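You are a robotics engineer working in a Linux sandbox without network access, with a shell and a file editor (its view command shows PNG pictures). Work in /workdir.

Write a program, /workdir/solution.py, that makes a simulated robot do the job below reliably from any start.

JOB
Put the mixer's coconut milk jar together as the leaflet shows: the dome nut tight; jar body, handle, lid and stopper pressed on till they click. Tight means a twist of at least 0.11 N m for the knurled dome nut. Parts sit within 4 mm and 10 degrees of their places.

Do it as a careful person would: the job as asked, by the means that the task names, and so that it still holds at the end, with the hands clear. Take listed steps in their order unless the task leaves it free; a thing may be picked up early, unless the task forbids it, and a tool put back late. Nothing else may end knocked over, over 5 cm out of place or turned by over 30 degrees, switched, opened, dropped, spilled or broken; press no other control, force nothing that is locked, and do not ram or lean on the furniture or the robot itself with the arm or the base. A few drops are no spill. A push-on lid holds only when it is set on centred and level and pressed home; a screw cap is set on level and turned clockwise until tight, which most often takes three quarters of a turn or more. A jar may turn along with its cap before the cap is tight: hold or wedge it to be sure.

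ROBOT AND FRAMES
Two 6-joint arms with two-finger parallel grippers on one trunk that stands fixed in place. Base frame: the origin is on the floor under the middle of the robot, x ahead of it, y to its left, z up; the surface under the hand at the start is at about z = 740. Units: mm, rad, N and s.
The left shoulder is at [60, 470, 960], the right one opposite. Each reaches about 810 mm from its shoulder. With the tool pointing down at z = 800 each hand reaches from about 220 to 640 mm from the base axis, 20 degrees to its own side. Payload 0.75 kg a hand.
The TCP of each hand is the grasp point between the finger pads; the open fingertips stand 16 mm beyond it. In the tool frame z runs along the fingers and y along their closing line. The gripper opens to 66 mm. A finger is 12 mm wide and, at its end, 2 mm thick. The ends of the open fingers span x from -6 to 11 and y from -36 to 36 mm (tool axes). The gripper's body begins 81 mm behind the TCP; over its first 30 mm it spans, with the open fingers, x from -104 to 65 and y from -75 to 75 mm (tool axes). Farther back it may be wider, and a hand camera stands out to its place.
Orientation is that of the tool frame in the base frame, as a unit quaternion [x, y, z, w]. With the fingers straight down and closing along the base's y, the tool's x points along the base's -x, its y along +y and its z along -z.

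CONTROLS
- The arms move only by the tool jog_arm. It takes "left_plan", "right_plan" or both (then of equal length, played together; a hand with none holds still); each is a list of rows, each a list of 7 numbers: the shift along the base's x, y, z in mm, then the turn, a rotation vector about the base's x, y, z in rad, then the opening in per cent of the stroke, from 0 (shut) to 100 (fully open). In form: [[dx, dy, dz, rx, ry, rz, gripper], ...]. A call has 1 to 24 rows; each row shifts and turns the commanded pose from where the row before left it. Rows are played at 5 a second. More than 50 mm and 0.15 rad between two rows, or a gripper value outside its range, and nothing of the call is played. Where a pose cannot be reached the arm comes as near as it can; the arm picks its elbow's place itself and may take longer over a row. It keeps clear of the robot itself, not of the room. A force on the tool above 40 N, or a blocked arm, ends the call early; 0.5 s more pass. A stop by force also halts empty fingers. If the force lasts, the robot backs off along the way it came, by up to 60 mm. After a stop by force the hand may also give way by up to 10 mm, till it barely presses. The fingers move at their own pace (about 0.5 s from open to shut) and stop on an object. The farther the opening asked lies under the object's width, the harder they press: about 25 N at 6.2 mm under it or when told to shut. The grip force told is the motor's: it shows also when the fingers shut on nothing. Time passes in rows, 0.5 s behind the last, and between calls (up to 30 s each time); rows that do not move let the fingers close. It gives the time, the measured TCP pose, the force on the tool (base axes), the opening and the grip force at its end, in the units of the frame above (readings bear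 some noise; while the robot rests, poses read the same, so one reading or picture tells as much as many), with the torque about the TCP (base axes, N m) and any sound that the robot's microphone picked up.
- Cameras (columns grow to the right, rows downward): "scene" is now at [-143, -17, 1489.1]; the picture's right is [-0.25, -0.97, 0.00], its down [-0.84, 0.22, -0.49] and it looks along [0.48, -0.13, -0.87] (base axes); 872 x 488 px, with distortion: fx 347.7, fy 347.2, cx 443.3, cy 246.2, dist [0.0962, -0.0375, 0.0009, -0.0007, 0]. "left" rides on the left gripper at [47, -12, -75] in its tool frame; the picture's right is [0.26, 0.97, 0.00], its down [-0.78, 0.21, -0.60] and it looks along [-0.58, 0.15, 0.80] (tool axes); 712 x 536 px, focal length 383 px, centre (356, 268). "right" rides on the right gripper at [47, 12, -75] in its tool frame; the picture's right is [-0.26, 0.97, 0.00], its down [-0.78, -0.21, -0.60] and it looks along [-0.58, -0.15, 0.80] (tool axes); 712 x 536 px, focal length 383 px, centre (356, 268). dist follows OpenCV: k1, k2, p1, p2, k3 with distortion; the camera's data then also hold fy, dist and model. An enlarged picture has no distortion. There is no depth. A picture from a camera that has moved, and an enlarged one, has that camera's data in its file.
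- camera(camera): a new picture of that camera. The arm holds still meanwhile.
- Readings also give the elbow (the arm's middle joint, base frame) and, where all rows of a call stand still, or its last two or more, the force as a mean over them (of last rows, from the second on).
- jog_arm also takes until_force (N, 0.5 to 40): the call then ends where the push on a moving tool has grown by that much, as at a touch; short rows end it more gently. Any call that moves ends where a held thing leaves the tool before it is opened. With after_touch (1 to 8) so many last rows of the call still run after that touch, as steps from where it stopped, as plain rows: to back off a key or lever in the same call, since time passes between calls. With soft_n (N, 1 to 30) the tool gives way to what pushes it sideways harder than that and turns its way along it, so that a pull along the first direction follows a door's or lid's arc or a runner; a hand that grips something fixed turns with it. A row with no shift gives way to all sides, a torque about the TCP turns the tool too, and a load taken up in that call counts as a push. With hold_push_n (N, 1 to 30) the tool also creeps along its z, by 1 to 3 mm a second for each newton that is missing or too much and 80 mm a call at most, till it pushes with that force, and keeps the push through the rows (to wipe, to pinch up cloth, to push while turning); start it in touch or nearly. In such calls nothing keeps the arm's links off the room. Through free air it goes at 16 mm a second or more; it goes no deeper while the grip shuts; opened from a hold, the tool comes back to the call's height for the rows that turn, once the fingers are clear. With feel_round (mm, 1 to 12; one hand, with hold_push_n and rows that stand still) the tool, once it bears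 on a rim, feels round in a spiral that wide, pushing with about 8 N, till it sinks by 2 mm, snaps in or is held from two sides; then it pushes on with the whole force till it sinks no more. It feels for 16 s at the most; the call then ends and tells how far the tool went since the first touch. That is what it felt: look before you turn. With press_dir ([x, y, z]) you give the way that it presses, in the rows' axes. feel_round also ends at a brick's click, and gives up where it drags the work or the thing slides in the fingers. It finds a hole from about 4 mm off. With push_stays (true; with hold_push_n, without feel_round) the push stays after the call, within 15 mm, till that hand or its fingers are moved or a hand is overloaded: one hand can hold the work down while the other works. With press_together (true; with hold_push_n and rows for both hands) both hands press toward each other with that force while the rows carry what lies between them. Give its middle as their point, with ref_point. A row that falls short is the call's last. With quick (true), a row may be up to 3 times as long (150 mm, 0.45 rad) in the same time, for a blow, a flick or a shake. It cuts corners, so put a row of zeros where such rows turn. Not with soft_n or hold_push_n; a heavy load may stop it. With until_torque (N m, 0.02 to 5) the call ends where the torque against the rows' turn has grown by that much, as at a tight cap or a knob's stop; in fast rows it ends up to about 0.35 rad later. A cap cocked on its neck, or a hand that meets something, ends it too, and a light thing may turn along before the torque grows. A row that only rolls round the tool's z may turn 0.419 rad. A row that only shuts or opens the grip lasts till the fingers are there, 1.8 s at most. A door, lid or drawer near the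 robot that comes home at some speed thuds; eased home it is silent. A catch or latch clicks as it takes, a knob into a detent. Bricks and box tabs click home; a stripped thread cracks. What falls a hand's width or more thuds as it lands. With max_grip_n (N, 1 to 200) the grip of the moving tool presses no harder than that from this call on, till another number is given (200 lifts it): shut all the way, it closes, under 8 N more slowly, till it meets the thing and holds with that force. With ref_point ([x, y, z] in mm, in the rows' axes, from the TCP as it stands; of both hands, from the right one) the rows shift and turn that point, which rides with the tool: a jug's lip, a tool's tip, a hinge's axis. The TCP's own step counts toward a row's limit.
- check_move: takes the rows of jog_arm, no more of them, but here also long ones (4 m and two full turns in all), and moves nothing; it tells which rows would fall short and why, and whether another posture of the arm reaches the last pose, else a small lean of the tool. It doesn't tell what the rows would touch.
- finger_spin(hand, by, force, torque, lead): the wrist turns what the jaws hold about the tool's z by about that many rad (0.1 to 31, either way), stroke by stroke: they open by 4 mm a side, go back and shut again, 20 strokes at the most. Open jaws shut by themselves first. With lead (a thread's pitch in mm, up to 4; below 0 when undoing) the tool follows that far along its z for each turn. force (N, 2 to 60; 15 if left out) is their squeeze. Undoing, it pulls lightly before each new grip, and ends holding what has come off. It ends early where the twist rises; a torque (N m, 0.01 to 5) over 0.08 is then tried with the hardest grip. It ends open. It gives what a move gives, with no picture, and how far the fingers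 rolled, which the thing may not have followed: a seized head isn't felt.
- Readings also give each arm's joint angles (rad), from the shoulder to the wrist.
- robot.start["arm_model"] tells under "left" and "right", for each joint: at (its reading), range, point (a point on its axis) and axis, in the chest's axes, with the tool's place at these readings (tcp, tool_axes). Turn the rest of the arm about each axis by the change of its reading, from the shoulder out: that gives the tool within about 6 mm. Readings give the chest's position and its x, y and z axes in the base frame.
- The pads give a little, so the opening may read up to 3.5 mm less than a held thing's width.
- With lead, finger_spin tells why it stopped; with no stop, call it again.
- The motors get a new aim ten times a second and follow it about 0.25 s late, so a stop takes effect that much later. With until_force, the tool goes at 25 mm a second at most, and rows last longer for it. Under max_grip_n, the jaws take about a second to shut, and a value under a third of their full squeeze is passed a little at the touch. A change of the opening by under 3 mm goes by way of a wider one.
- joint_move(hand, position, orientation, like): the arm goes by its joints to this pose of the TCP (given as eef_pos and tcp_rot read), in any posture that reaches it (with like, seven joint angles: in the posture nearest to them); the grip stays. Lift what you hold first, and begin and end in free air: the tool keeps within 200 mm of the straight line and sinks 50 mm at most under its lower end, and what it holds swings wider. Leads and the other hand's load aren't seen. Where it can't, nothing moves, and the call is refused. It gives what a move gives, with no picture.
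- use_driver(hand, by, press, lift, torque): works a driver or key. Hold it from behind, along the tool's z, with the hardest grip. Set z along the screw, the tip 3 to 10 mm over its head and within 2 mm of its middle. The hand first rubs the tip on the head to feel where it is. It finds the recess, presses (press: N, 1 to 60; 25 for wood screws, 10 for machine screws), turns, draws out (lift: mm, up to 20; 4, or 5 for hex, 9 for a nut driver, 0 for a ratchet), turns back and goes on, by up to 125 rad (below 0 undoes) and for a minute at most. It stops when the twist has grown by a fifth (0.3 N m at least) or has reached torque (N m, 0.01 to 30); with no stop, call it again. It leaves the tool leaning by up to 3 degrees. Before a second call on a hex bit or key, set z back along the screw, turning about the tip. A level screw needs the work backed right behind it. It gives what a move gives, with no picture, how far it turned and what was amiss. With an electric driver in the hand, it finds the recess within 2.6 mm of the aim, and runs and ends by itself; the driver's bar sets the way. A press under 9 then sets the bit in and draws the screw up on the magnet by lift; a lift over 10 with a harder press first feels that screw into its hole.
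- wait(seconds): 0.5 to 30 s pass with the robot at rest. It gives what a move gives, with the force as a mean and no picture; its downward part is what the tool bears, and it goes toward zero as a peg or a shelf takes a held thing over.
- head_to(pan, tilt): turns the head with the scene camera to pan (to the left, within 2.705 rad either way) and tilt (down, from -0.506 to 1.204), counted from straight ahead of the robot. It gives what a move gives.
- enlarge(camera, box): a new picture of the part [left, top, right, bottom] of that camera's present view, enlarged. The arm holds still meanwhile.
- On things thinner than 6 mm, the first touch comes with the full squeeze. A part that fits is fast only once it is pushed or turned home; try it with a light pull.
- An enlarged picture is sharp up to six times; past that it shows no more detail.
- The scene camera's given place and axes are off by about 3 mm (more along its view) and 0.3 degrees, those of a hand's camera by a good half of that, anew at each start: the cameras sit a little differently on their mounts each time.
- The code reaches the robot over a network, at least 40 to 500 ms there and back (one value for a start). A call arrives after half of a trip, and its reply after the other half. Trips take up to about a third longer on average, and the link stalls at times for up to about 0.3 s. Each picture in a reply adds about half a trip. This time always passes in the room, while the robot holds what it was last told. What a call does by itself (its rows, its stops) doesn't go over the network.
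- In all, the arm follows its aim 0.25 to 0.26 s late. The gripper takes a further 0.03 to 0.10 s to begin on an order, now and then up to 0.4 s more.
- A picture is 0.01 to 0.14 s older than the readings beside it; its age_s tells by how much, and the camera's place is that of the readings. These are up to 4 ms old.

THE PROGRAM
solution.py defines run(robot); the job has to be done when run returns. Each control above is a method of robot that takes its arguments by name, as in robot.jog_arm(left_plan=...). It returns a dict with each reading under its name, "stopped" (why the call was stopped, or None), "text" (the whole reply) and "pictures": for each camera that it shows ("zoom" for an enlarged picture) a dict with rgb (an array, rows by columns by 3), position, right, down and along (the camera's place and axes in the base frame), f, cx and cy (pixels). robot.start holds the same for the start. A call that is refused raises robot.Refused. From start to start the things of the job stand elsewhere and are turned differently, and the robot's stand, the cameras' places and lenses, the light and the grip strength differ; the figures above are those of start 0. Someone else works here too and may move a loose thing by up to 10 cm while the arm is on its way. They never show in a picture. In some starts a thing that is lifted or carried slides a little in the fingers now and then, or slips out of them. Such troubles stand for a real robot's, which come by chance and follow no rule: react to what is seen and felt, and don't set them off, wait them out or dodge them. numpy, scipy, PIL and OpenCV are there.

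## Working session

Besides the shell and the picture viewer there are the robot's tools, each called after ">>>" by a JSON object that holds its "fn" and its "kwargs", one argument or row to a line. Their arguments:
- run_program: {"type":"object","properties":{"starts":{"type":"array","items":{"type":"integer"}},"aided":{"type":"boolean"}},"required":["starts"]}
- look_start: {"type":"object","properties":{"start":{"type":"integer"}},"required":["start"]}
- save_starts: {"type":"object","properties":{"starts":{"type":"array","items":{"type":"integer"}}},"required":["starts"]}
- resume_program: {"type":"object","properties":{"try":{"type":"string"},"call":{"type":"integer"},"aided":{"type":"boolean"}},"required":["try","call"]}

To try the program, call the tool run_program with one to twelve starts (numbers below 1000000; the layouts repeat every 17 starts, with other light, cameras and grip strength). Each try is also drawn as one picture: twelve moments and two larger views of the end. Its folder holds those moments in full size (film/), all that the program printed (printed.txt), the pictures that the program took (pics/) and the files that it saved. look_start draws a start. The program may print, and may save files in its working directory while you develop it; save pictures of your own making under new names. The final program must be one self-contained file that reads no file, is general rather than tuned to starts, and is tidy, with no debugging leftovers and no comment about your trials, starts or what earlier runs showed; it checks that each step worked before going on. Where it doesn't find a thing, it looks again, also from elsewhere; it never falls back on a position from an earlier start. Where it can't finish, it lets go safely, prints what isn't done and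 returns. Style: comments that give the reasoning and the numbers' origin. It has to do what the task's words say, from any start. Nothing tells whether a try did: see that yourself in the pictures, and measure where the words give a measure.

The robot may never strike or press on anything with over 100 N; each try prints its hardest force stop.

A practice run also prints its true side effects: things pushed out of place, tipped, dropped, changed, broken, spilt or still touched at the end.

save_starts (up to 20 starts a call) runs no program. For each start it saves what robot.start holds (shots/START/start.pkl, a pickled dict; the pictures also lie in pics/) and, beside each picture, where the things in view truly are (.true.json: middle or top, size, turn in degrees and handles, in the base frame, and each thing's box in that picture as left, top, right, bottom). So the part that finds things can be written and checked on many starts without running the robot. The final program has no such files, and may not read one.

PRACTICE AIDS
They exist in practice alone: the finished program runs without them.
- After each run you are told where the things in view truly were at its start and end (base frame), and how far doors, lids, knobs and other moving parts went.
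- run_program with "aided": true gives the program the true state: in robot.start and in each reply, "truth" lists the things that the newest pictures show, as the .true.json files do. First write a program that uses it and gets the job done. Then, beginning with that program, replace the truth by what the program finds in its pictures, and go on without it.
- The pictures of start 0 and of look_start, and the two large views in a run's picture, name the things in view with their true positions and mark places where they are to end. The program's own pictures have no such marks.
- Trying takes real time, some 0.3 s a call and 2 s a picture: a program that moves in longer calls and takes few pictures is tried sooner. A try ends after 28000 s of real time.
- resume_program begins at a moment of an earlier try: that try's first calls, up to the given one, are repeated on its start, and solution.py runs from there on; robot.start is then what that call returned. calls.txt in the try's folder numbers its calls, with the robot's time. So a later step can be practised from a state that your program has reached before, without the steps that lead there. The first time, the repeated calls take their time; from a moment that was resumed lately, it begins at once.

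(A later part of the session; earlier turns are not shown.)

```bash
cd /workdir/dev; cat s40_vision.py s42_parts.py
```

```text
# ---------------------------------------------------------------------------
# Vision: the models' edges are projected into a picture, matched with the
# colour steps found there, and the poses are solved for by least squares.
# ---------------------------------------------------------------------------
# Pictures are held as (weighted log brightness, log red/green, log blue/green):
# a colour step then looks the same in any light, and shadows count for little.
BRIGHTNESS_WEIGHT = 0.4
# One row for each material: its colour less the table's, and how far that varies.
COLOURS, COLOUR_SPREADS = np.array([
    [[0, 0, 0], [0.45, 0.05, 0.05]], [[0, 0.385, -0.225], [0.45, 0.05, 0.06]],
    [[-0.4, -0.12, 0.68], [0.6, 0.14, 0.25]], [[-0.5, 1.0, -0.11], [0.6, 0.25, 0.2]],
    [[0.35, 0.16, 0.12], [0.3, 0.06, 0.1]], [[-0.95, 0.22, 0.11], [0.3, 0.1, 0.1]],
    [[-0.6, 0.5, -0.7], [0.5, 0.12, 0.22]], [[-0.65, 0.52, -0.27], [0.35, 0.1, 0.12]],
    [[-0.2, 0.24, 0.0], [0.5, 0.14, 0.16]], [[-1.0, 0.18, 0.12], [0.4, 0.1, 0.1]],
]).swapaxes(0, 1) * [BRIGHTNESS_WEIGHT, 1, 1]


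def colour_features(rgb):
    log = np.log(rgb.astype(np.float32) + 10)
    return np.dstack([BRIGHTNESS_WEIGHT * log.mean(axis=2), log[..., 0] - log[..., 1], log[..., 2] - log[..., 1]])


class Thing:
    """Something with a pose: in the base frame, or in the frame of the camera it rides with."""

    def __init__(self, name, solids, at=None, rides_with=None):
        self.name, self.solids, self.pose, self.rides_with = name, solids, at, rides_with

    def world(self):
        return self.pose if self.rides_with is None else self.rides_with.pose @ self.pose


class Picture:
    """A pinhole picture; camera is the Thing whose pose is the viewpoint."""

    def __init__(self, data, camera):
        self.camera, self.rgb = camera, data["rgb"]
        self.f, self.centre = data["f"], np.array([data["cx"], data["cy"]]) - 0.5
        self.size = np.array(self.rgb.shape[1::-1])
        self.features = colour_features(self.rgb)
        self.blurred = {}

    def project(self, in_camera):
        return self.f * in_camera[..., :2] / in_camera[..., 2:] + self.centre

    def pixel_of(self, points):
        return self.project(apply(inv(self.camera.pose), points))

    def point_at(self, pixel, z):
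        """Where the ray through a pixel meets the level z."""
        ray = self.camera.pose[:3, :3] @ np.r_[(np.asarray(pixel) - self.centre) / self.f, 1]
        return self.camera.pose[:3, 3] + ray * (z - self.camera.pose[2, 3]) / ray[2]

    def sample(self, pixels, blur):
        if blur not in self.blurred:
            self.blurred[blur] = cv2.GaussianBlur(self.features, (0, 0), blur)
        grid = pixels.astype(np.float32)
        return cv2.remap(self.blurred[blur], grid[..., 0], grid[..., 1], cv2.INTER_LINEAR,
                         borderMode=cv2.BORDER_REPLICATE)


def camera_pose(data):
    U, _, Vt = np.linalg.svd(np.c_[data["right"], data["down"], data["along"]])
    return pose(data["position"], U @ Vt)


class Edges:
    """The edge points of some things that one picture should show, given all that may hide them."""

    def __init__(self, picture, things, scene, spacing=7.0):
        self.picture, self.things = picture, things
        to_camera = inv(picture.camera.pose)
        solids = [(thing, solid, T) for thing in dict.fromkeys(list(things) + list(scene))
                  for T in [to_camera @ thing.world()] for solid in thing.solids if self._in_view(solid, T)]
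        parts = [(np.zeros((0, 3)),) * 4 + (np.zeros(0, int),) * 2]
        for index, (thing, solid, T) in enumerate(solids):
            if thing in things:
                step = spacing * max(norm(apply(T, solid.centre)), 60) / picture.f
                points, tangents, outward = solid.edges(inv(T)[:3, 3], step)
                outward = np.full_like(points, np.nan) if outward is None else outward @ T[:3, :3].T
                parts.append((points, apply(T, points), tangents @ T[:3, :3].T, outward,
                              np.full(len(points), index), np.full(len(points), things.index(thing))))
        local, X, tangent, outward, index, owner = (np.concatenate(column) for column in zip(*parts))
        pixels = picture.project(X)
        keep = (X[:, 2] > 20) & np.all((pixels > 4) & (pixels < picture.size - 5), axis=1)
        local, X, tangent, outward, index, owner = (a[keep] for a in (local, X, tangent, outward, index, owner))
        across = unit(np.cross(tangent, X))
        visible, materials = self._sides(solids, X, across, outward, index)
        self.local, self.owner, self.materials = local[visible], owner[visible], materials[visible]
        self.normal = unit(picture.project(X + 0.01 * across) - picture.project(X))[visible]
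        # Steel mirrors its surroundings, and a crease has one material on both
        # sides: there any step will do. Elsewhere it must be the right step.
        self.crease = self.materials[:, 0] == self.materials[:, 1]
        vivid = np.isin(self.materials, (BLUE, RED, FINGER)).any(axis=1)
        self.any_step = self.crease | ((self.materials == STEEL).any(axis=1) & ~vivid)
        self.expected = unit(COLOURS[self.materials[:, 1]] - COLOURS[self.materials[:, 0]])
        self.weight = np.where(self.crease, 0.25, np.where(self.any_step, 0.6, 1.0))

    def _in_view(self, solid, T):
        c = apply(T, solid.centre)
        low, high = -self.picture.centre / self.picture.f, (self.picture.size - self.picture.centre) / self.picture.f
        return (np.all(c[:2] - low * c[2] > -solid.radius * np.hypot(1, low))
                and np.all(high * c[2] - c[:2] > -solid.radius * np.hypot(1, high)))

    @staticmethod
    def _sides(solids, X, across, outward, index):
        """Cast a ray just either side of each point: is it in sight, and between which materials?"""
        count, distance = len(X), np.tile(np.linalg.norm(X, axis=1), 2)
        offset = np.vstack([-across, across])
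        rays = unit(np.vstack([X, X]) + 0.35 * offset)
        own, convex = np.tile(index, 2), np.tile(~np.isnan(outward[:, 0]), 2)
        inside = convex & (np.sum(offset * np.nan_to_num(np.vstack([outward, outward])), axis=1) <= 0)
        nearest, met = np.where(inside, distance, np.inf), np.where(inside, own, -1)
        for k, (_, solid, T) in enumerate(solids):
            c = apply(T, solid.centre)
            near = np.flatnonzero((c @ c - (rays @ c) ** 2 < solid.radius ** 2) & ~(convex & (own == k)))
            if len(near):
                t = solid.hit(inv(T)[:3, 3], rays[near] @ T[:3, :3])
                closer = t < nearest[near]
                nearest[near[closer]], met[near[closer]] = t[closer], k
        ahead = (distance - nearest).reshape(2, count)
        mine = (met == own).reshape(2, count)
        visible = (np.all((ahead < 1.5) | (mine & (ahead < 12)), axis=0) & np.any(ahead < 1.5, axis=0)
                   & np.any(mine & (ahead > -12), axis=0))
        material = np.array([solid.material for _, solid, _ in solids] + [GREEN])
        return visible, material[met].reshape(2, count).T

    def in_camera(self):
        X = np.zeros_like(self.local)
        to_camera = inv(self.picture.camera.pose)
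        for k, thing in enumerate(self.things):
            X[self.owner == k] = apply(to_camera @ thing.world(), self.local[self.owner == k])
        return X

    def strength(self, pixels, blur):
        """How well the colour step at pixels (one row for each edge point) fits that edge."""
        gap = 1.2 * blur * self.normal[:, None]
        step = self.picture.sample(pixels + gap, blur) - self.picture.sample(pixels - gap, blur)
        size = np.linalg.norm(step, axis=2)
        agreeing = np.maximum(np.einsum("nmk,nk->nm", step, self.expected), 0)
        return np.where(self.any_step[:, None], 0.7 * size, agreeing)

    def search(self, reach, blur):
        """For each point the best step within reach pixels along its normal: its pixel and a weight."""
        pixels = self.picture.project(self.in_camera())
        stride = max(0.5, blur / 2)
        offsets = np.arange(-np.ceil(reach / stride) - 1, np.ceil(reach / stride) + 2) * stride
        strength = self.strength(pixels[:, None] + offsets[None, :, None] * self.normal[:, None], blur)
        middle = strength[:, 1:-1]
        peak = (middle >= strength[:, :-2]) & (middle > strength[:, 2:])
        merit = peak * np.sqrt(middle) * np.exp(-0.5 * (offsets[1:-1] / (0.8 * reach)) ** 2)
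        rows, best = np.arange(len(pixels)), merit.argmax(axis=1) + 1
        a, b, c = (strength[rows, best + k] for k in (-1, 0, 1))
        offset = offsets[best] + stride * np.clip(0.5 * (a - c) / np.minimum(a - 2 * b + c, -1e-9), -1, 1)
        # Steps under 0.03 are grain; from 0.12 on they are plain edges.
        found = np.clip((b - 0.03) / 0.09, 0, 1) * (merit.max(axis=1) > 0)
        return pixels + offset[:, None] * self.normal, found


def fit(pictures, things, scene, priors, reaches=(12, 7, 4, 2.5)):
    """Adjust the poses named in priors till the things' edges match the pictures.

    priors maps a Thing (a camera, too) to (its expected pose, the covariance of
    a step from there). reaches are the search widths in pixels, round by round.
    Returns the share of each thing's edge points that found their edge and
    their number, and the covariance left in each adjusted pose.
    """
    free = list(priors)
    slot = {thing: slice(6 * k, 6 * k + 6) for k, thing in enumerate(free)}
    stiffness = {thing: np.linalg.inv(priors[thing][1]) for thing in free}
    H = np.eye(6 * len(free))
    for number, reach in enumerate(reaches):
        if number == 0 or reaches[number - 1] > 5:
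            edge_sets = [e for e in (Edges(p, things, scene) for p in pictures) if len(e.local)]
        matches = [e.search(reach, float(np.clip(np.round(reach / 5), 1, 4))) for e in edge_sets]
        for scale in (reach / 2, reach / 3, reach / 4):
            H, g = np.zeros_like(H), np.zeros(len(H))
            for thing in free:
                H[slot[thing], slot[thing]] = stiffness[thing]
                g[slot[thing]] = stiffness[thing] @ step_between(thing.pose, priors[thing][0])
            for edges, (target, found) in zip(edge_sets, matches):
                J, miss = _edge_equations(edges, target, slot, len(H))
                # Neighbouring points err alike, so each counts as if 3 px uncertain.
                weight = edges.weight * found / (1 + (miss / scale) ** 2) ** 2 / max(3.0, reach / 2) ** 2
                H += J.T @ (J * weight[:, None])
                g += J.T @ (weight * miss)
            step = np.linalg.solve(H, g)
            for thing in free:
                thing.pose = moved(thing.pose, step[slot[thing]])
    covariance = np.linalg.inv(H)
    return agreement(edge_sets, things), {thing: covariance[slot[thing], slot[thing]] for thing in free}


def _edge_equations(edges, target, slot, size):
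    """Each point's miss along its normal, and how the free poses' steps would move it."""
    picture, camera = edges.picture, edges.picture.camera
    X = edges.in_camera()
    miss = np.sum((target - picture.project(X)) * edges.normal, axis=1)
    slope = picture.f / X[:, 2:] * np.c_[edges.normal, -np.sum(edges.normal * X[:, :2], axis=1) / X[:, 2]]
    slope, X = slope @ camera.pose[:3, :3].T, apply(camera.pose, X)
    J = np.zeros((len(X), size))

    def add(rows, thing, sign):
        if thing in slot:
            axes = np.eye(3) if thing.rides_with is None else thing.rides_with.pose[:3, :3]
            turning = np.cross(X[rows] - thing.world()[:3, 3], slope[rows])
            J[rows, slot[thing]] += sign * np.c_[slope[rows] @ axes, turning @ axes]

    for k, thing in enumerate(edges.things):
        rows = edges.owner == k
        add(rows, thing, 1)
        add(rows, thing.rides_with, 1)
        add(rows, camera, -1)
    return J, miss


def agreement(edge_sets, things):
    """For each thing: the weighted share of its edge points that lie on a fitting edge, and their count."""
    good, total = np.zeros(len(things)), np.zeros(len(things))
    for edges in edge_sets:
        target, found = edges.search(3.0, 1.0)
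        X = edges.in_camera()
        miss = np.linalg.norm(target - edges.picture.project(X), axis=1)
        good += np.bincount(edges.owner, edges.weight * found * (miss < 2.5), len(things))
        total += np.bincount(edges.owner, edges.weight, len(things))
    return {thing: (good[k] / max(total[k], 1e-9), total[k]) for k, thing in enumerate(things)}


def best_shift(picture, things, scene, reach):
    """The shift in the picture, up to reach pixels, that lays the things' edges best on it, and its merit."""
    edges = Edges(picture, things, scene, spacing=10.0)
    if len(edges.local) < 8:
        return np.zeros(2), 0.0
    pixels, shift = picture.project(edges.in_camera()), np.zeros(2)
    stride = max(reach / 14, 2.0)
    for count, stride in ((int(reach / stride), stride), (3, stride / 3)):
        line = np.arange(-count, count + 1) * stride
        shifts = shift + np.stack(np.meshgrid(line, line), axis=-1).reshape(-1, 2)
        strength = edges.strength(pixels[:, None] + shifts, float(np.clip(np.round(stride * 0.7), 1, 6)))
        merit = edges.weight @ (strength / (strength + 0.12)) / edges.weight.sum()
        shift = shifts[merit.argmax()]
    return shift, float(merit.max())


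# ---------------------------------------------------------------------------
# The parts, each in its own frame: z up as it sits in the jar, origin in the
# middle of its underside. All sizes were measured in the cameras' pictures.
# ---------------------------------------------------------------------------
def beater(arms):
    """A hub with a square hole, and wire loops that point at the hole's sides."""
    hub = ring(STEEL, 3.8, 9.25, 0, 8)
    hub.crease[[0, 3]] = False
    loop = [(8.2, -3.1)] + [(24.1 + 4.2 * np.cos(a), 4.2 * np.sin(a)) for a in np.linspace(-90, 90, 5) * DEG] + [(8.2, 3.1)]
    wires = []
    for k in range(arms):
        corners = np.c_[loop, np.full(len(loop), 4.0)] @ rot(EZ * 2 * np.pi * k / arms).T
        wires += [wire(STEEL, a, b, 1.5) for a, b in zip(corners, corners[1:])]
    return [hub] + wires


def peg(at, radius):
    return Lathe(BROWN, [(0, 12), (8.3, 12), (8.3, 19), (radius, 19), (radius, 27), (0, 27)], at)


PEGS = {"bush": (-75, -100), "spacer": (-75, -35), "four-armed beater": (55, -100), "two-armed beater": (55, -20)}
BOARD_TOP, PEG_SHOULDER = 12.0, 19.0
SHAPES = {
    "foot": [Lathe(BLUE, [(0, 0), (51.8, 0), (54.7, 30), (54.7, 46), (48.7, 46), (47.2, 44.5), (47.2, 30), (0, 30)]),
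             ring(STEEL, 0, 37, 30, 30.8), ring(STEEL, 0, 10.6, 30.8, 33.5),
             box(STEEL, (-3.4, 3.4), (-3.4, 3.4), (33.5, 66.3)),
             Lathe(STEEL, [(0, 66.3), (2.9, 66.3), (2.9, 77), (1.9, 78), (0, 78)])]
    + [box(BLUE, (48, 66), (-7.7, 7.7), (12.6, 29.3), 2, k * np.pi / 2) for k in range(4)],
    "bush": [ring(BLACK, 5.3, 12.3, 0, 9)],
    "four-armed beater": beater(4),
    "spacer": [ring(BRASS, 5.4, 9.35, 0, 8)],
    "two-armed beater": beater(2),
    "nut": [Lathe(STEEL, [(0, 0), (12.2, 0), (12.2, 13), (11, 17), (0, 20)])],
    "gasket": [ring(RED, 39.2, 46.2, 0, 8)],
    "sleeve": [ring(WHITE, 34, 37.2, 88.4, 98), ring(STEEL, 35.5, 36.5, 8, 88.4), ring(STEEL, 34, 37.2, 0, 8)],
    "body": [Lathe(STEEL, [(43.4, 0), (44.6, 0), (58.4, 105), (57.2, 105)]),
             box(BLUE, (56, 65), (-10.7, 10.7), (66.1, 85.7), 0.5), box(BLUE, (75.8, 79.3), (-10.7, 10.7), (66.1, 85.7), 0.5),
             box(BLUE, (60, 79.3), (-10.7, -7.3), (66.1, 85.7), 0.5), box(BLUE, (60, 79.3), (7.3, 10.7), (66.1, 85.7), 0.5)],
    "handle": [box(BLUE, (35.5, 51.2), (-10.9, 10.9), (3.8, 86), 3.5), box(WHITE, (33.5, 52), (-10.7, 10.7), (0, 5.8), 2),
               box(BLUE, (-0.4, 50.2), (-10.3, 10.3), (71.6, 86), 3.5), box(BLUE, (1.3, 10.9), (-7, 7), (55, 73.6), 0.8)],
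    "lid": [Lathe(WHITE, [(13.3, 0), (55, 0), (55, 8.7), (61, 8.7), (61, 11.8), (18.8, 12.8), (13.3, 12.8)]),
            ring(BLUE, 13.3, 18.8, 12.8, 30)],
    "stopper": [Lathe(WHITE, [(0, 0), (11, 0), (13, 2.5), (13, 10.4), (19, 10.4), (19, 14), (17, 16.2), (9.8, 16.2),
                              (9.8, 30.5), (8.3, 32), (0, 32)])],
    "small board": [box(WOOD, (-120, 120), (-150, 150), (0, BOARD_TOP), 2.7)]
    + [peg(at, 2.8 if "beater" in name else 4) for name, at in PEGS.items()],
    "large board": [box(WOOD, (-135, 135), (-150, 150), (0, BOARD_TOP), 2.7),
                    box(BROWN, (44.6, 70.6), (-97.9, -72.9), (BOARD_TOP, 96), 0.5)],
    "leaflet": [Hull(WHITE, [(x, y + d, z) for x in (-210, 210) for y, z in ((0, 0), (122, 265)) for d in (0, 1)])],
}
FURNITURE = ("large board", "small board", "leaflet")
# The turn about z after which a part looks the same; the others are round.
PERIODS = {"foot": np.pi / 2, "four-armed beater": np.pi / 2, "two-armed beater": np.pi,
           "body": 2 * np.pi, "handle": 2 * np.pi, **dict.fromkeys(FURNITURE, 2 * np.pi)}
REVERSIBLE = ("bush", "four-armed beater", "spacer", "two-armed beater", "gasket")
# Besides upright, a part can rest on these faces of its hull: the direction in it that then points up.
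RESTS = {"bush": [EX], "spacer": [EX], "nut": [EX, -EZ], "sleeve": [EX, -EZ], "body": [(0, 1, -0.13), -EZ],
         "lid": [-EZ, (0.4, 0, -0.92)], "stopper": [(0.86, 0, -0.51), (0.79, 0, 0.61), -EZ],
         "handle": [EY, -EY, (0.86, 0, 0.51), -EX, -EZ]}


def finger(side):
    """One finger in the tool frame, shut: a wedge-shaped blade and the boss it hangs from."""
    blade = [(x, y, 16.7) for x in (8.6, -1.7) for y in (0, 0.5)]
    blade += [(-28.6, 7.3, -60), (22, 4.7, -45), (-20, 28, -60), (20.5, 28.7, -45)]
    boss = [(19.3 + 11.7 * np.cos(a), y, -55 + 11.7 * np.sin(a)) for a in np.arange(0, 121, 30) * DEG for y in (7, 25)]
    boss += [(x, y, -75) for x in (31, -5) for y in (9, 25)]
    return [Hull(FINGER, np.array(corners) * [1, side, 1]) for corners in (blade, boss)]


FINGERS = {side: finger(side) for side in (1, -1)}


class Part(Thing):
    """A thing on the table, with a cloud of surface points and the covariance of its pose."""

    def __init__(self, name):
        super().__init__(name, SHAPES[name])
        surfaces = [solid.surface(8 if solid.radius > 100 else 3) for solid in self.solids]
        self.points, self.normals = (np.vstack(column) for column in zip(*surfaces))
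        self.materials = np.concatenate([np.full(len(p), s.material) for s, (p, _) in zip(self.solids, surfaces)])
        self.middle = (self.points.min(axis=0) + self.points.max(axis=0)) / 2
        self.radius = float(np.linalg.norm(self.points - self.middle, axis=1).max())
        self.period = PERIODS.get(name, 0)
        self.ups = [EZ] + [unit(up) for up in RESTS.get(name, [])]
        self.spread = None

    def centre(self):
        return apply(self.world(), self.middle)

    def cloud(self):
        return apply(self.world(), self.points)
```

```bash
cd /workdir/dev; cat s45_scene.py s50_arm.py s55_link.py
```

```text
# ---------------------------------------------------------------------------
# The scene: what lies where. A thing is searched for in two stages: its
# surface is laid over the picture's colours at many poses, and the best few of
# those are fitted to the edges, which decide.
# ---------------------------------------------------------------------------
class Colours:
    """For each material and pixel of a picture: how much the pixel speaks for (+1) or against (-1) it."""

    def __init__(self, picture):
        self.picture, self.shrink = picture, max(1, round(picture.f / 700))
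        features = cv2.resize(picture.features, None, fx=1 / self.shrink, fy=1 / self.shrink, interpolation=cv2.INTER_AREA)
        features = cv2.GaussianBlur(features, (0, 0), 0.8)
        # The table's green sets the white balance; nothing else is short of both red and blue.
        greenish = (features[..., 1] < -0.07) & (features[..., 2] < 0.02) & (features[..., 1] + features[..., 2] < -0.22)
        features = features - (np.median(features[greenish], axis=0) if greenish.sum() > 100 else [1.9, -0.2, -0.13])
        self.like = np.array([np.exp(-0.5 * np.sum(((features - c) / s) ** 2, axis=2)) for c, s in zip(COLOURS, COLOUR_SPREADS)])
        green = cv2.morphologyEx((self.like[GREEN] > 0.3).astype(np.uint8), cv2.MORPH_OPEN, np.ones((7, 7)))
        self.table = np.zeros_like(green)
        if green.any():
            cv2.fillConvexPoly(self.table, cv2.convexHull(cv2.findNonZero(green)), 1)
        self.board, self.explained = np.zeros_like(green), np.zeros_like(green)

    def pixels(self, points):
        """Row and column of each point, and whether it falls in the picture."""
        pixels = np.round((self.picture.pixel_of(points) + 0.5) / self.shrink - 0.5).astype(np.int32)
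        kept = np.clip(pixels, 0, np.array(self.table.shape[::-1]) - 1)
        return kept[..., 1], kept[..., 0], np.all(kept == pixels, axis=-1)

    def explain(self, thing):
        """A thing has been found: its pixels are no evidence for another."""
        for solid in thing.solids:
            points = apply(thing.world(), solid.surface(4 if solid.radius < 100 else 8)[0])
            if apply(inv(self.picture.camera.pose), points)[:, 2].min() < 30:
                continue
            rows, columns, _ = self.pixels(points)
            if thing.name == "gasket":
                cv2.polylines(self.explained, list(np.c_[columns, rows][:, None].repeat(2, axis=1)), False, 1, 3)
            else:
                cv2.fillConvexPoly(self.board if solid.material == WOOD else self.explained,
                                   cv2.convexHull(np.c_[columns, rows]), 1)

    def weigh(self):
        ground = np.where(self.board > 0, self.like[WOOD], self.like[GREEN])
        gains = (self.like - ground - 0.03) / (self.like + ground + 0.03)
        # Steel may mirror the ground, and other things lie on the boards.
        gains[STEEL] = np.maximum(gains[STEEL], np.where(ground < 0.05, 0.3, -0.15) - self.like[[BLUE, RED]].sum(axis=0))
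        gains[WOOD] = np.maximum(gains[WOOD], 0.3 - 3 * ground).clip(-1)
        self.gains = np.where((self.explained > 0) | (self.table == 0), -0.05, gains).astype(np.float32)


class Scene:
    def __init__(self):
        self.parts = {name: Part(name) for name in SHAPES}
        self.boards = [self.parts["large board"], self.parts["small board"]]

    def __getitem__(self, name):
        return self.parts[name]

    def known(self):
        return [part for part in self.parts.values() if part.pose is not None]

    def group(self, part):
        """A part and those that have been put on it."""
        return [part] + [other for other in self.parts.values() if other.rides_with is part]

    def ground(self, points, margin=0.0):
        """The height of the table, or of a board (grown by margin), under each point."""
        level = np.full(np.shape(points)[:-1], TABLE_Z)
        for board in self.boards:
            if board.pose is not None:
                local = np.abs(apply(inv(board.pose), points)[..., :2])
                level[np.all(local < board.points[:, :2].max(axis=0) + margin, axis=-1)] = TABLE_Z + BOARD_TOP
        return level

    def rest(self, part, eye):
        """One view tells a thing's distance poorly: slide it along the line of sight till it touches the ground."""
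        sight = unit(part.centre() - eye)
        slides = np.arange(-40, 40, 0.25)
        cloud = part.cloud()
        low = cloud[cloud[:, 2] < cloud[:, 2].min() + BOARD_TOP + 1]
        slid = low[::len(low) // 300 + 1] + slides[:, None, None] * sight
        gap = (slid[..., 2] - self.ground(slid, -2)).min(axis=1)
        part.pose = shifted(part.pose, sight * slides[np.argmax(gap < 0.1) if gap.min() < 0.1 else -1])

    def proposals(self, part, colours, up):
        """The poses, best first, at which a thing resting this way up covers pixels of its own colours."""
        picture, eye, gains = colours.picture, colours.picture.camera.pose[:3, 3], colours.gains
        group = self.group(part)
        frames = [np.eye(4)] + [rider.pose for rider in group[1:]]
        points = np.vstack([apply(T, p.points) for T, p in zip(frames, group)])
        normals = np.vstack([p.normals @ T[:3, :3].T for T, p in zip(frames, group)])
        materials = np.concatenate([p.materials for p in group])
        areas = np.linalg.norm(normals, axis=1)
        picks = np.random.default_rng(0).choice(len(points), 360, p=areas / areas.sum())
        stride = float(np.clip(part.radius / 9, 3, 16))
        spots = np.stack(np.meshgrid(np.arange(180, 800, stride), np.arange(-800, 560, stride), TABLE_Z), axis=-1).reshape(-1, 3)
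        spots[:, 2] = TABLE_Z if part.name in FURNITURE else self.ground(spots)
        # Only spots near some pixels of the thing's main colour are worth trying.
        signs = cv2.morphologyEx((gains[np.bincount(materials, areas).argmax()] > 0.4).astype(np.uint8), cv2.MORPH_OPEN, np.ones((3, 3)))
        off_sign = cv2.distanceTransform(1 - signs, cv2.DIST_L2, 3) * colours.shrink / picture.f
        R = turn_between(up, EZ)
        spots[:, 2] += R[2] @ part.middle - (points @ R[2]).min()
        rows, columns, inside = colours.pixels(spots)
        spots = spots[(inside | (part.name == "leaflet")) & (
            off_sign[rows, columns] * np.linalg.norm(spots - eye, axis=1) < part.radius * (0.9 if part.name == "gasket" else 0.4))]
        period, found = max(p.period for p in group) if abs(up[2]) == 1 else 2 * np.pi, []
        for yaw in np.arange(0, max(period, 1e-3) * (len(spots) > 0), (6 if part.name in FURNITURE else 15) * DEG):
            R = rot(EZ * yaw) @ turn_between(up, EZ)
            facing = unit(eye - spots) @ (unit(normals[picks]) @ R.T).T
            seen = np.flatnonzero(facing.max(axis=0) > 0.1)
            weights = np.maximum(facing[:, seen[:160]], 0) * len(seen) / len(seen[:160]) / len(picks)
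            rows, columns, inside = colours.pixels(spots[:, None] + (points[picks[seen[:160]]] - part.middle) @ R.T)
            merits = np.sum(weights * inside * gains[materials[picks[seen[:160]]], rows, columns], axis=1)
            for _ in range(4):
                best = merits.argmax()
                found.append((merits[best], pose(spots[best] - R @ part.middle, R)))
                merits[np.linalg.norm(spots - spots[best], axis=1) < 0.5 * part.radius] = -1
        chosen = []
        for merit, T in sorted(found, key=lambda pair: -pair[0]):
            if merit > 0 and len(chosen) < 6 and not any(self._alike(part, T, other) for _, other in chosen):
                chosen.append((merit, T))
        return chosen

    @staticmethod
    def _alike(part, A, B):
        turn = norm(step_between(A, B)[3:]) if part.period else angle_between(A[:3, 2], B[:3, 2])
        return norm(apply(A, part.middle) - apply(B, part.middle)) < 0.5 * part.radius and turn < 35 * DEG

    def refine(self, part, picture, others, reach):
        """Fit a thing that is within about reach mm of its pose; tells the share of its edges that agree."""
        eye, group = picture.camera.pose[:3, 3], self.group(part)
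        scale = picture.f / norm(part.centre() - eye)
        level = part.name in FURNITURE
        shift, _ = best_shift(picture, group, others, 1.5 * reach * scale)
        part.pose = shifted(part.pose, picture.point_at(picture.pixel_of(part.centre()) + shift, part.centre()[2]) - part.centre())
        for widths in ((0.7 * reach, 0.5 * reach), (0.4 * reach, 0.25 * reach, 2 / scale)):
            sight = unit(part.centre() - eye)
            prior = spread((reach, reach, 0.01 if level else reach), (0.01, 0.01, 10) if level else (7, 7, 20))
            if not level:
                prior[:3, :3] -= (reach ** 2 - 2.0 ** 2) * np.outer(sight, sight)
            shares, _ = fit([picture], group, others, {part: (part.pose, prior)}, np.maximum(np.array(widths) * scale, 2.5))
            if not level:
                self.rest(part, eye)
        good, count = np.sum([(share * count, count) for share, count in shares.values()], axis=0)
        return good / (count + 3)

    def search(self, part, colours, others):
        """Find a thing anywhere in the picture. Its pose is None if it is not to be seen."""
        colours.weigh()
        lists = [self.proposals(part, colours, up) for up in part.ups]
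        top, results = max([merit for found in lists for merit, _ in found], default=1), []
        for found in lists:
            for merit, part.pose in found[:6 if found is lists[0] else 2]:
                if merit > 0.45 * top:
                    share = self.refine(part, colours.picture, others, np.clip(part.radius / 6, 4, 16))
                    results.append((merit, share, part.pose))
        self.results = results
        _, share, T = max(results, key=lambda r: r[1] + 0.3 * r[0] / top, default=(0, 0, None))
        part.pose = T if share > 0.35 else None
        return share


# ---------------------------------------------------------------------------
# An arm: where its hand truly is, and how to get it somewhere despite friction.
# ---------------------------------------------------------------------------
STROKE = 66.0
# A joint follows its command only after this much lead (rad), measured by reversing
# each; the shoulder's grows with its load. And each ends a move with this scatter.
LOST_MOTION = np.array([4.0, 0.0, 7.5, 1.5, 1.0, 4.5]) / 1000
SHOULDER_LOST_MOTION_PER_MM = 0.026 / 1000
JOINT_SCATTER = np.array([1.5, 3.0, 3.5, 2.0, 3.0, 3.0]) / 1000
# The hand camera's nominal place and axes in the tool frame, from the robot's description.
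MOUNTS = {name: pose((47.2, 12.5 * s, -75), Rotation.from_matrix(
    [[-0.2563 * s, -0.7758, -0.5765], [0.9666, -0.206 * s, -0.1526 * s], [0, -0.5964, 0.8027]]).as_matrix())
    for name, s in SIDE.items()}


class Arm:
    # The reading's error has a lasting part, as if each joint were misread, and
    # a passing part that belongs to one posture. Pictures tell about both.
    LASTING = np.diag(np.array([0.015, 0.015, 0.015, 0.045, 0.045, 0.045]) ** 2)
    PASSING = spread(2.0, 0.6)

    def __init__(self, link, name):
        self.link, self.name, self.side = link, name, SIDE[name]
        self.camera, self.mount = Thing(name + " camera", []), MOUNTS[name]
        self.fingers = [Thing("finger", FINGERS[side], rides_with=self.camera) for side in (1, -1)]
        self.error = np.zeros(12)
        self.error_spread = block_diag(self.LASTING, self.PASSING)
        self.lead = np.zeros(6)
        self.opening, self.held, self.q = STROKE, None, None

    def take_readings(self, reply):
        q = np.array(reply[self.name + "_joint angles"])[[0, 1, 3, 4, 5, 6]]
        # The position is told more finely than the joint angles are.
        q[:3] += np.linalg.lstsq(jacobian(self.side, q)[:3, :3],
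                                 reply[self.name + "_eef_pos"] - forward(self.side, q)[:3, 3], rcond=0.02)[0]
        if self.q is not None:
            kept = np.exp(-np.abs(q - self.q).sum() / 3)
            fade = np.diag(np.r_[np.ones(6), np.full(6, kept)])
            self.error = fade @ self.error
            self.error_spread = fade @ self.error_spread @ fade + block_diag(np.zeros((6, 6)), (1 - kept ** 2) * self.PASSING)
        self.q, self.width = q, reply[self.name + "_grip_width"]
        self.force, self.torque = np.array(reply[self.name + "_contact_force"]), np.array(reply[self.name + "_wrist_torque"])
        self.update()

    def update(self):
        self.tool = moved(forward(self.side, self.q + self.error[:6]), self.error[6:])
        self.camera.pose = self.tool @ self.mount
        for side, finger_ in zip((1, -1), self.fingers):
            finger_.pose = inv(self.mount) @ pose(EY * side * self.width / 2)

    def camera_prior(self):
        H = self._sensitivity()
        return self.camera.pose, H @ self.error_spread @ H.T + spread(0.2, 0.1)

    def _sensitivity(self):
        return lever(self.tool[:3, :3] @ self.mount[:3, 3]) @ np.c_[jacobian(self.side, self.q), np.eye(6)]

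    def learn(self, prior, covariance):
        """Take over the camera pose that a fit from this prior has left, as a Kalman filter would."""
        gain = self.error_spread @ self._sensitivity().T @ np.linalg.inv(prior[1])
        seen = self.camera.pose
        self.error = self.error + gain @ step_between(prior[0], seen)
        self.error_spread = self.error_spread - gain @ (prior[1] - covariance) @ gain.T
        self.error[6:] = step_between(forward(self.side, self.q + self.error[:6]), seen @ inv(self.mount))
        self.update()

    def joints_for(self, tool):
        q = inverse(self.side, moved(tool, -self.error[6:]))
        return None if q is None else q - self.error[:6]

    def jog(self, rows, **options):
        plan = [[float(v) for v in row] + [100 * self.opening / STROKE] for row in rows]
        return self.link.call("jog_arm", **{self.name + "_plan": plan}, **options)

    def follow(self, path, **options):
        """Go through these joint angles. A joint that turns back first gets its lost motion made up."""
        q, lead, rows, states = self.q, self.lead, [], []
        for goal in path:
            lost = LOST_MOTION.copy()
            lost[1] = SHOULDER_LOST_MOTION_PER_MM * norm((chain(self.side, goal)[2][4] - shoulder(self.side))[:2])
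            ahead = lead + np.clip(np.sign(goal - q) * lost - lead, *np.outer((-8, 8), np.abs(goal - q)))
            step = step_between(forward(self.side, q + lead), forward(self.side, goal + ahead))
            count = int(max(norm(step[:3]) / 49, norm(step[3:]) / 0.148)) + 1
            rows += [step / count] * count
            states += [(goal, ahead, lost)] * count
            q, lead = goal, ahead
        for first in range(0, len(rows), 24):
            before, (goal, ahead, lost) = self.q, states[:first + 24][-1]
            reply = self.jog(rows[first:first + 24], **options)
            turned = self.q - before
            if np.abs(turned).max() < 0.03 and not reply["stopped"]:
                ahead = np.where(np.abs(turned) > 0.0015, np.sign(turned) * lost, goal + ahead - self.q)
            self.lead = np.clip(ahead, -lost, lost)
            if reply["stopped"]:
                break
        return reply

    def line(self, goal, pace=40.0, **options):
        """Go straight to a pose, by at most pace mm a row."""
        step = step_between(self.tool, goal)
        count = int(max(norm(step[:3]) / pace, norm(step[3:]) / 0.12)) + 1
        return self.follow([self.joints_for(moved(self.tool, step * (k + 1) / count)) for k in range(count)], **options)

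    def swing(self, start, end):
        """Joint angles from start to end, one set for each row. All joints turn evenly, so none meets a limit."""
        along = [forward(self.side, start + (end - start) * share) for share in np.linspace(0, 1, 9)]
        steps = np.array([step_between(a, b) for a, b in zip(along, along[1:])])
        count = int(8 * max(np.linalg.norm(steps[:, :3], axis=1).max() / 42, np.linalg.norm(steps[:, 3:], axis=1).max() / 0.135)) + 1
        return [start + (end - start) * (k + 1) / count for k in range(count)]


class Link:
    """The robot: passes calls on, keeps both arms' readings fresh and fetches pictures."""

    def __init__(self, robot):
        self.robot = robot
        self.arms = [Arm(self, name) for name in SIDE]
        for arm in self.arms:
            arm.take_readings(robot.start)
        self.lenses = {arm.name: self._lens(robot.start["pictures"][arm.name]) for arm in self.arms}
        self.head = Thing("scene camera", [])
        self.sounds = []

    @staticmethod
    def _lens(data):
        return {"f": data["f"], "centre": np.array([data["cx"], data["cy"]]), "dist": data.get("dist", (0, 0)),
                "size": np.array(data["rgb"].shape[1::-1])}

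    def call(self, control, **arguments):
        reply = getattr(self.robot, control)(**arguments)
        if "left_eef_pos" in reply:
            for arm in self.arms:
                arm.take_readings(reply)
        return reply

    def turn_head(self, pan, tilt):
        self.call("head_to", pan=pan, tilt=tilt)
        data = self.call("camera", camera="scene")["pictures"]["scene"]
        self.lenses["scene"], self.head.pose = self._lens(data), camera_pose(data)

    def _pixels(self, name, camera, points):
        lens, X = self.lenses[name], apply(inv(camera.pose), points)
        flat = X[:, :2] / np.maximum(X[:, 2:], 10)
        r2 = np.minimum(np.sum(flat ** 2, axis=1, keepdims=True), 1.5)
        pixels = lens["f"] * flat * (1 + lens["dist"][0] * r2 + lens["dist"][1] * r2 ** 2) + lens["centre"]
        return np.clip(pixels, 0, lens["size"])

    def _enlarged(self, name, middle, zoom):
        size = self.lenses[name]["size"]
        half = size / (2 * np.clip(zoom, 1, 6))
        middle = np.clip(middle, half, size - half)
        corners = [int(round(v)) for v in np.r_[middle - half, middle + half]]
        return self.call("enlarge", camera=name, box=corners)["pictures"]["zoom"]

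    def picture(self, arm):
        return Picture(self.call("camera", camera=arm.name)["pictures"][arm.name], arm.camera)

    def close_up(self, arm, points):
        """An enlarged picture that just shows the points: from an arm's camera, or else from the head."""
        name, camera = ("scene", self.head) if arm is None else (arm.name, arm.camera)
        pixels = self._pixels(name, camera, points)
        low, high = pixels.min(axis=0), pixels.max(axis=0)
        return Picture(self._enlarged(name, (low + high) / 2, (self.lenses[name]["size"] / (high - low + 1)).min()), camera)

    def mosaic(self, points, grid):
        """One large picture of the points from the head, pieced together from a grid of enlarged ones."""
        pixels = self._pixels("scene", self.head, points)
        low, cell = pixels.min(axis=0), np.ptp(pixels, axis=0) / grid
        zoom = (self.lenses["scene"]["size"] / (1.08 * cell)).min()
        tiles = [self._enlarged("scene", low + cell * (np.array(index) + 0.5), zoom) for index in np.ndindex(*grid)]
        return Picture(stitched(tiles), self.head)


def stitched(tiles):
    """Enlarged pictures share one viewpoint and have no distortion, so they differ by scale and shift only."""
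    f = min(tile["f"] for tile in tiles)
    corners = [(np.array([(0, 0), tile["rgb"].shape[1::-1]]) - [tile["cx"], tile["cy"]]) * f / tile["f"] for tile in tiles]
    centre = -np.min(corners, axis=(0, 1))
    width, height = (np.max(corners, axis=(0, 1)) + centre).astype(int)
    rgb = np.zeros((height, width, 3), np.uint8)
    for tile, (corner, _) in zip(tiles, corners):
        scale = f / tile["f"]
        warp = np.c_[np.eye(2) * scale, corner + centre + 0.5 * (scale - 1)]
        layer = cv2.warpAffine(tile["rgb"], warp, (width, height), flags=cv2.INTER_CUBIC, borderMode=cv2.BORDER_REPLICATE)
        covered = cv2.warpAffine(np.ones(tile["rgb"].shape[:2], np.uint8), warp, (width, height), flags=cv2.INTER_NEAREST)
        rgb[covered > 0] = layer[covered > 0]
    return {"rgb": rgb, "f": f, "cx": centre[0], "cy": centre[1]}
```

```bash
cd /workdir/dev; cat harness.py off.py d1.py dbg.py e5.py g4.py; cat ../survey.py; cat ../mont.py
```

```text
# ======================= development harness =======================
import pickle, time, os, traceback
np.set_printoptions(precision=2,suppress=True,linewidth=200)
class Log:
    def __init__(s,robot):
        s.r=robot; s.start=robot.start; s.Refused=robot.Refused; s.log=[('start',{},s.strip(robot.start))]
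    def strip(s,d):
        d=dict(d); d['pictures']={c:{k:v for k,v in p.items() if k!='rgb'} for c,p in d.get('pictures',{}).items()}; return d
    def __getattr__(s,n):
        def f(**k):
            r=getattr(s.r,n)(**k); s.log.append((n,k,s.strip(r)))
            return r
        return f
    def save(s): pickle.dump(s.log,open('log.pkl','wb'))
def ori(yaw=0,lean=0,side=0):
    return rot(EZ*yaw*DEG)@rot(-EY*lean*DEG)@rot(EX*side*DEG)@np.diag([-1.,1,-1])
def run(robot):
    rb=Log(robot)
    try: main(rb)
    finally: rb.save()
# offline loader
import sys
for f in ['s10_geom','s20_solids','s30_kin','s40_vision','s42_parts','s45_scene','s50_arm','s55_link','dbg']: exec(open(f'/workdir/dev/{f}.py').read())
NAMES={'jar foot':'foot','jar body':'body','filter sleeve':'sleeve','milk jar lid':'lid','white stopper':'stopper','red gasket':'gasket','knurled dome nut':'nut','jar handle':'handle','beater parts board':'small board','jar parts board':'large board','black seal bush':'bush','brass spacer':'spacer','four-armed beater':'four-armed beater','two-armed beater':'two-armed beater','jar leaflet':'leaflet'}
def truth_of(s):
    T={}
    for c in ['left','right','scene']:
        for t in json.load(open(f'/workdir/shots/{s%17}/pics/000_{c}.true.json'))['things']:
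            if t['name'] in NAMES: T[NAMES[t['name']]]=t
    return T
def mosaic_of(s,cam=None):
    d=glob.glob(f'/workdir/runs/0[01]*_start{s}/mosaic.png')[0]; m=pickle.load(open(d[:-3]+'pkl','rb')); m['rgb']=cv2.imread(d)[:,:,::-1].copy()
    cam=cam or Thing('cam',[]); cam.pose=m['pose']; return Picture(m,cam)
exec(open('/workdir/dev/off.py').read())
import time
ims=[]
for s in map(int,sys.argv[1:]):
    p=mosaic_of(s); T=truth_of(s); sc=Scene(); C=Colours(p); out=[]; t00=time.time()
    for n in ['leaflet','large board','small board','foot','lid','gasket','sleeve','body','handle','stopper','nut']:
        t0=time.time(); part=sc[n]; sh=sc.search(part,C,sc.known())
        if part.pose is None: out.append('%s NONE %s'%(n,[(round(float(m),3),round(float(a),2)) for m,a,_ in sc.results])); continue
        C.explain(part)
        if n=='small board':
            for m,at in PEGS.items(): sc[m].pose=part.pose@pose([*at,19]); C.explain(sc[m])
        if n in T:
            e=part.centre()-T[n]['centre']; tilt=angle_between(part.pose[:3,2],EZ)/DEG; dy=wrap(yaw_of(part.pose)-T[n]['yaw']*DEG,part.period or 1e-6)/DEG
            bad=(norm(e)>11 or abs(tilt-T[n]['tilt'])>6 or (abs(dy)>6 and n!='handle') or sh<.5) and n!='leaflet'
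            if bad or len(sys.argv)<3: out.append('%s %.2f e%s tilt %.0f/%d dyaw %.0f t%.1f %s'%(n,sh,e.round(),tilt,T[n]['tilt'],dy,time.time()-t0,[(round(float(m),3),round(float(a),2)) for m,a,_ in sc.results]))
    print(s,'%.0fs'%(time.time()-t00),'\n   '.join(out),flush=True)
    cv2.imwrite(f'/workdir/pics/det{s}.png',draw(p,sc.known(),sc.known()))
import json,glob,pickle,os
def load_pic(path,camera=None):
    d=json.load(open(path[:-4]+'.json')); d['rgb']=cv2.imread(path)[:,:,::-1].copy()
    if camera is None: camera=Thing('cam',[],camera_pose(d))
    return Picture(d,camera)
def draw(pic,things,scene,scale=1,crop=None,spacing=5):
    e=Edges(pic,things,scene,spacing); im=pic.rgb[:,:,::-1].copy()
    px=pic.project(e.in_camera()) if len(e.local) else np.zeros((0,2))
    if crop is not None:
        x0,y0,x1,y1=[int(v) for v in crop]; x0=max(x0,0);y0=max(y0,0); im=im[y0:y1,x0:x1]; px=px-[x0,y0]
    im=cv2.resize(im,None,fx=scale,fy=scale,interpolation=cv2.INTER_CUBIC)
    for p,c,a in zip(px,e.crease,e.any_step):
        q=((p+0.5)*scale-0.5)*16
        cv2.circle(im,(int(q[0]),int(q[1])),14,(0,255,255) if c else ((255,0,255) if a else (0,0,255)),-1,cv2.LINE_AA,4)
    return im
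def tile(ims,cols,path,scale=1):
    ims=[cv2.resize(i,None,fx=scale,fy=scale,interpolation=cv2.INTER_AREA) for i in ims]
    h=max(i.shape[0] for i in ims);w=max(i.shape[1] for i in ims);rows=(len(ims)+cols-1)//cols
    M=np.zeros((h*rows,w*cols,3),np.uint8)
    for k,i in enumerate(ims): M[k//cols*h:k//cols*h+i.shape[0],k%cols*w:k%cols*w+i.shape[1]]=i
    cv2.imwrite(path,M)
np.set_printoptions(precision=2,suppress=True,linewidth=200)
def plot(panels,cols,path,w=800,h=170):
    "panels: list of lists of 1-d series"
    ims=[]; col=[(0,0,0),(0,0,255),(255,0,0),(0,150,0)]
    for S in panels:
        im=np.full((h,w,3),255,np.uint8); lo=min(np.min(s) for s in S); hi=max(np.max(s) for s in S)+1e-9
        st=10**np.floor(np.log10((hi-lo)/1.5))
        for g in np.arange(np.ceil(lo/st)*st,hi,st):
            y=int(h-6-(g-lo)/(hi-lo)*(h-12)); cv2.line(im,(0,y),(w,y),(210,210,210)); cv2.putText(im,'%g'%g,(0,y),0,.3,(90,90,90))
        for s,c in zip(S,col):
            P=np.c_[np.linspace(25,w-5,len(s)),h-6-(np.array(s)-lo)/(hi-lo)*(h-12)].astype(np.int32)
            cv2.polylines(im,[P],False,c,1,cv2.LINE_AA)
            for p in P: cv2.circle(im,tuple(map(int,p)),2,c,-1)
        cv2.rectangle(im,(0,0),(w-1,h-1),(0,0,0)); ims.append(im)
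    tile(ims,cols,path)
def main(rb):
    L=Link(rb)
    for a in L.arms:
        a.follow(a.swing(a.q,a.joints_for(pose([250,-490*a.side-30,1060],ori(0)))))
    L.turn_head(-0.13,0.85)
    pts=[(x,y,z) for x in(200,730) for y in(-700,460) for z in (740,860)]
    p=L.mosaic(np.array(pts),(3,2))
    cv2.imwrite('mosaic.png',p.rgb[:,:,::-1]); pickle.dump(dict(f=p.f,cx=p.centre[0]+.5,cy=p.centre[1]+.5,pose=L.head.pose,truth=rb.start.get('truth'),q=[a.q for a in L.arms]),open('mosaic.pkl','wb'))
exec(open('/workdir/dev/g1.py').read().split("if __name__")[0])
for f in ['sfit','s30_kin']: exec(open(f'/workdir/dev/{f}.py').read())
import sys
FS=fshapes(GF)
for n,T in pickle.load(open('g3.pkl','rb'))[1].items(): TH[n].pose=T
def mount_of(path,h,w):
    c=Thing('c',[],MOUNT[h].copy()); p=load_pic(path,c); F=[Thing(s,FS[s][:1],pose([0,s*w/2,0])) for s in(1,-1)]
    fit([p],F,F,{c:(c.pose.copy(),cov(1.5,1.5,1.5,.002,.002,.002))},(20,12,7,4,3)); return c.pose
d=sys.argv[1]
A=[t for t in TH.values() if not(d=='007_start0' and t.name=='foot')]
mounts={h:mount_of(f'../runs/{d}/pics/000_{h}.png',h,66) for h in MOUNT}
out=[]
for p1,r,h,i in run_pics('../runs/'+d):
    a=load_pic(p1); c=a.camera; c0=c.pose.copy(); w=r[h+'_grip_width']
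    if w<60 or 'zoom' in p1: continue
    F=[Thing(s,FS[s],inv(mounts[h])@pose([0,s*w/2,0]),c) for s in(1,-1)]
    sh,m=best_shift(a,A,A+F,50); aim(c,a,sh)
    q,C=fit([a],A,A+F,{c:(c0,cov(10,10,10,.06,.06,.06))},(30,20,20,12,7,4,3))
    ag=sum(v[0]*v[1] for v in q.values())/max(1,sum(v[1] for v in q.values()))
    # reported tool pose at picture time
    Tt=c.pose@inv(mounts[h]); q0=np.array(r[h+'_joint angles'])[[0,1,3,4,5,6]]
    out.append(dict(h=h,q=q0,T=Tt,cam=c.pose,c0=c0,C=C[c],ag=ag,r=r,i=i))
    dq=wrap(inverse(SIDE[h],Tt)-q0)
    print(i,h[0],'%.2f'%ag,'q',q0,'dq',(dq*1000).round(),'err',step_between(tool_of(r,h),Tt)*[1,1,1,57.3,57.3,57.3],'sd',np.sqrt(np.diag(C[c]))[[0,3]]*[1,57.3],flush=True)
pickle.dump(out,open(f'cal_{d}.pkl','wb'))
import json,pickle,numpy as np
for s in range(17):
    T={}
    for c in ['left','right','scene']:
        for t in json.load(open(f'shots/{s}/pics/000_{c}.true.json'))['things']: T[t['name']]=t
    d=pickle.load(open(f'shots/{s}/start.pkl','rb'))
    print('---',s,d['left_eef_pos'],d['right_eef_pos'],d['head pan, tilt'],d['chest position'], d['pictures']['scene']['f'], d['pictures']['left']['f'])
    for n,t in sorted(T.items()): print('  %-20s'%n,t['centre'],t['size'],t['yaw'],t['tilt'],t['foot_top_z'])
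import sys
from PIL import Image, ImageDraw
def mont(files,out,cols=2,scale=1.0):
    ims=[Image.open(f).convert('RGB') for f in files]
    w=int(max(i.width for i in ims)*scale);h=int(max(i.height for i in ims)*scale)
    rows=(len(ims)+cols-1)//cols
    M=Image.new('RGB',(w*cols,h*rows))
    for k,i in enumerate(ims):
        i=i.resize((int(i.width*scale),int(i.height*scale)),Image.LANCZOS)
        ImageDraw.Draw(i).text((3,3),'/'.join(files[k].split('/')[-3:]),fill=(255,255,0))
        M.paste(i,((k%cols)*w,(k//cols)*h))
    M.save(out)
if __name__=='__main__':
    mont(sys.argv[4:],sys.argv[1],int(sys.argv[2]),float(sys.argv[3]))
```

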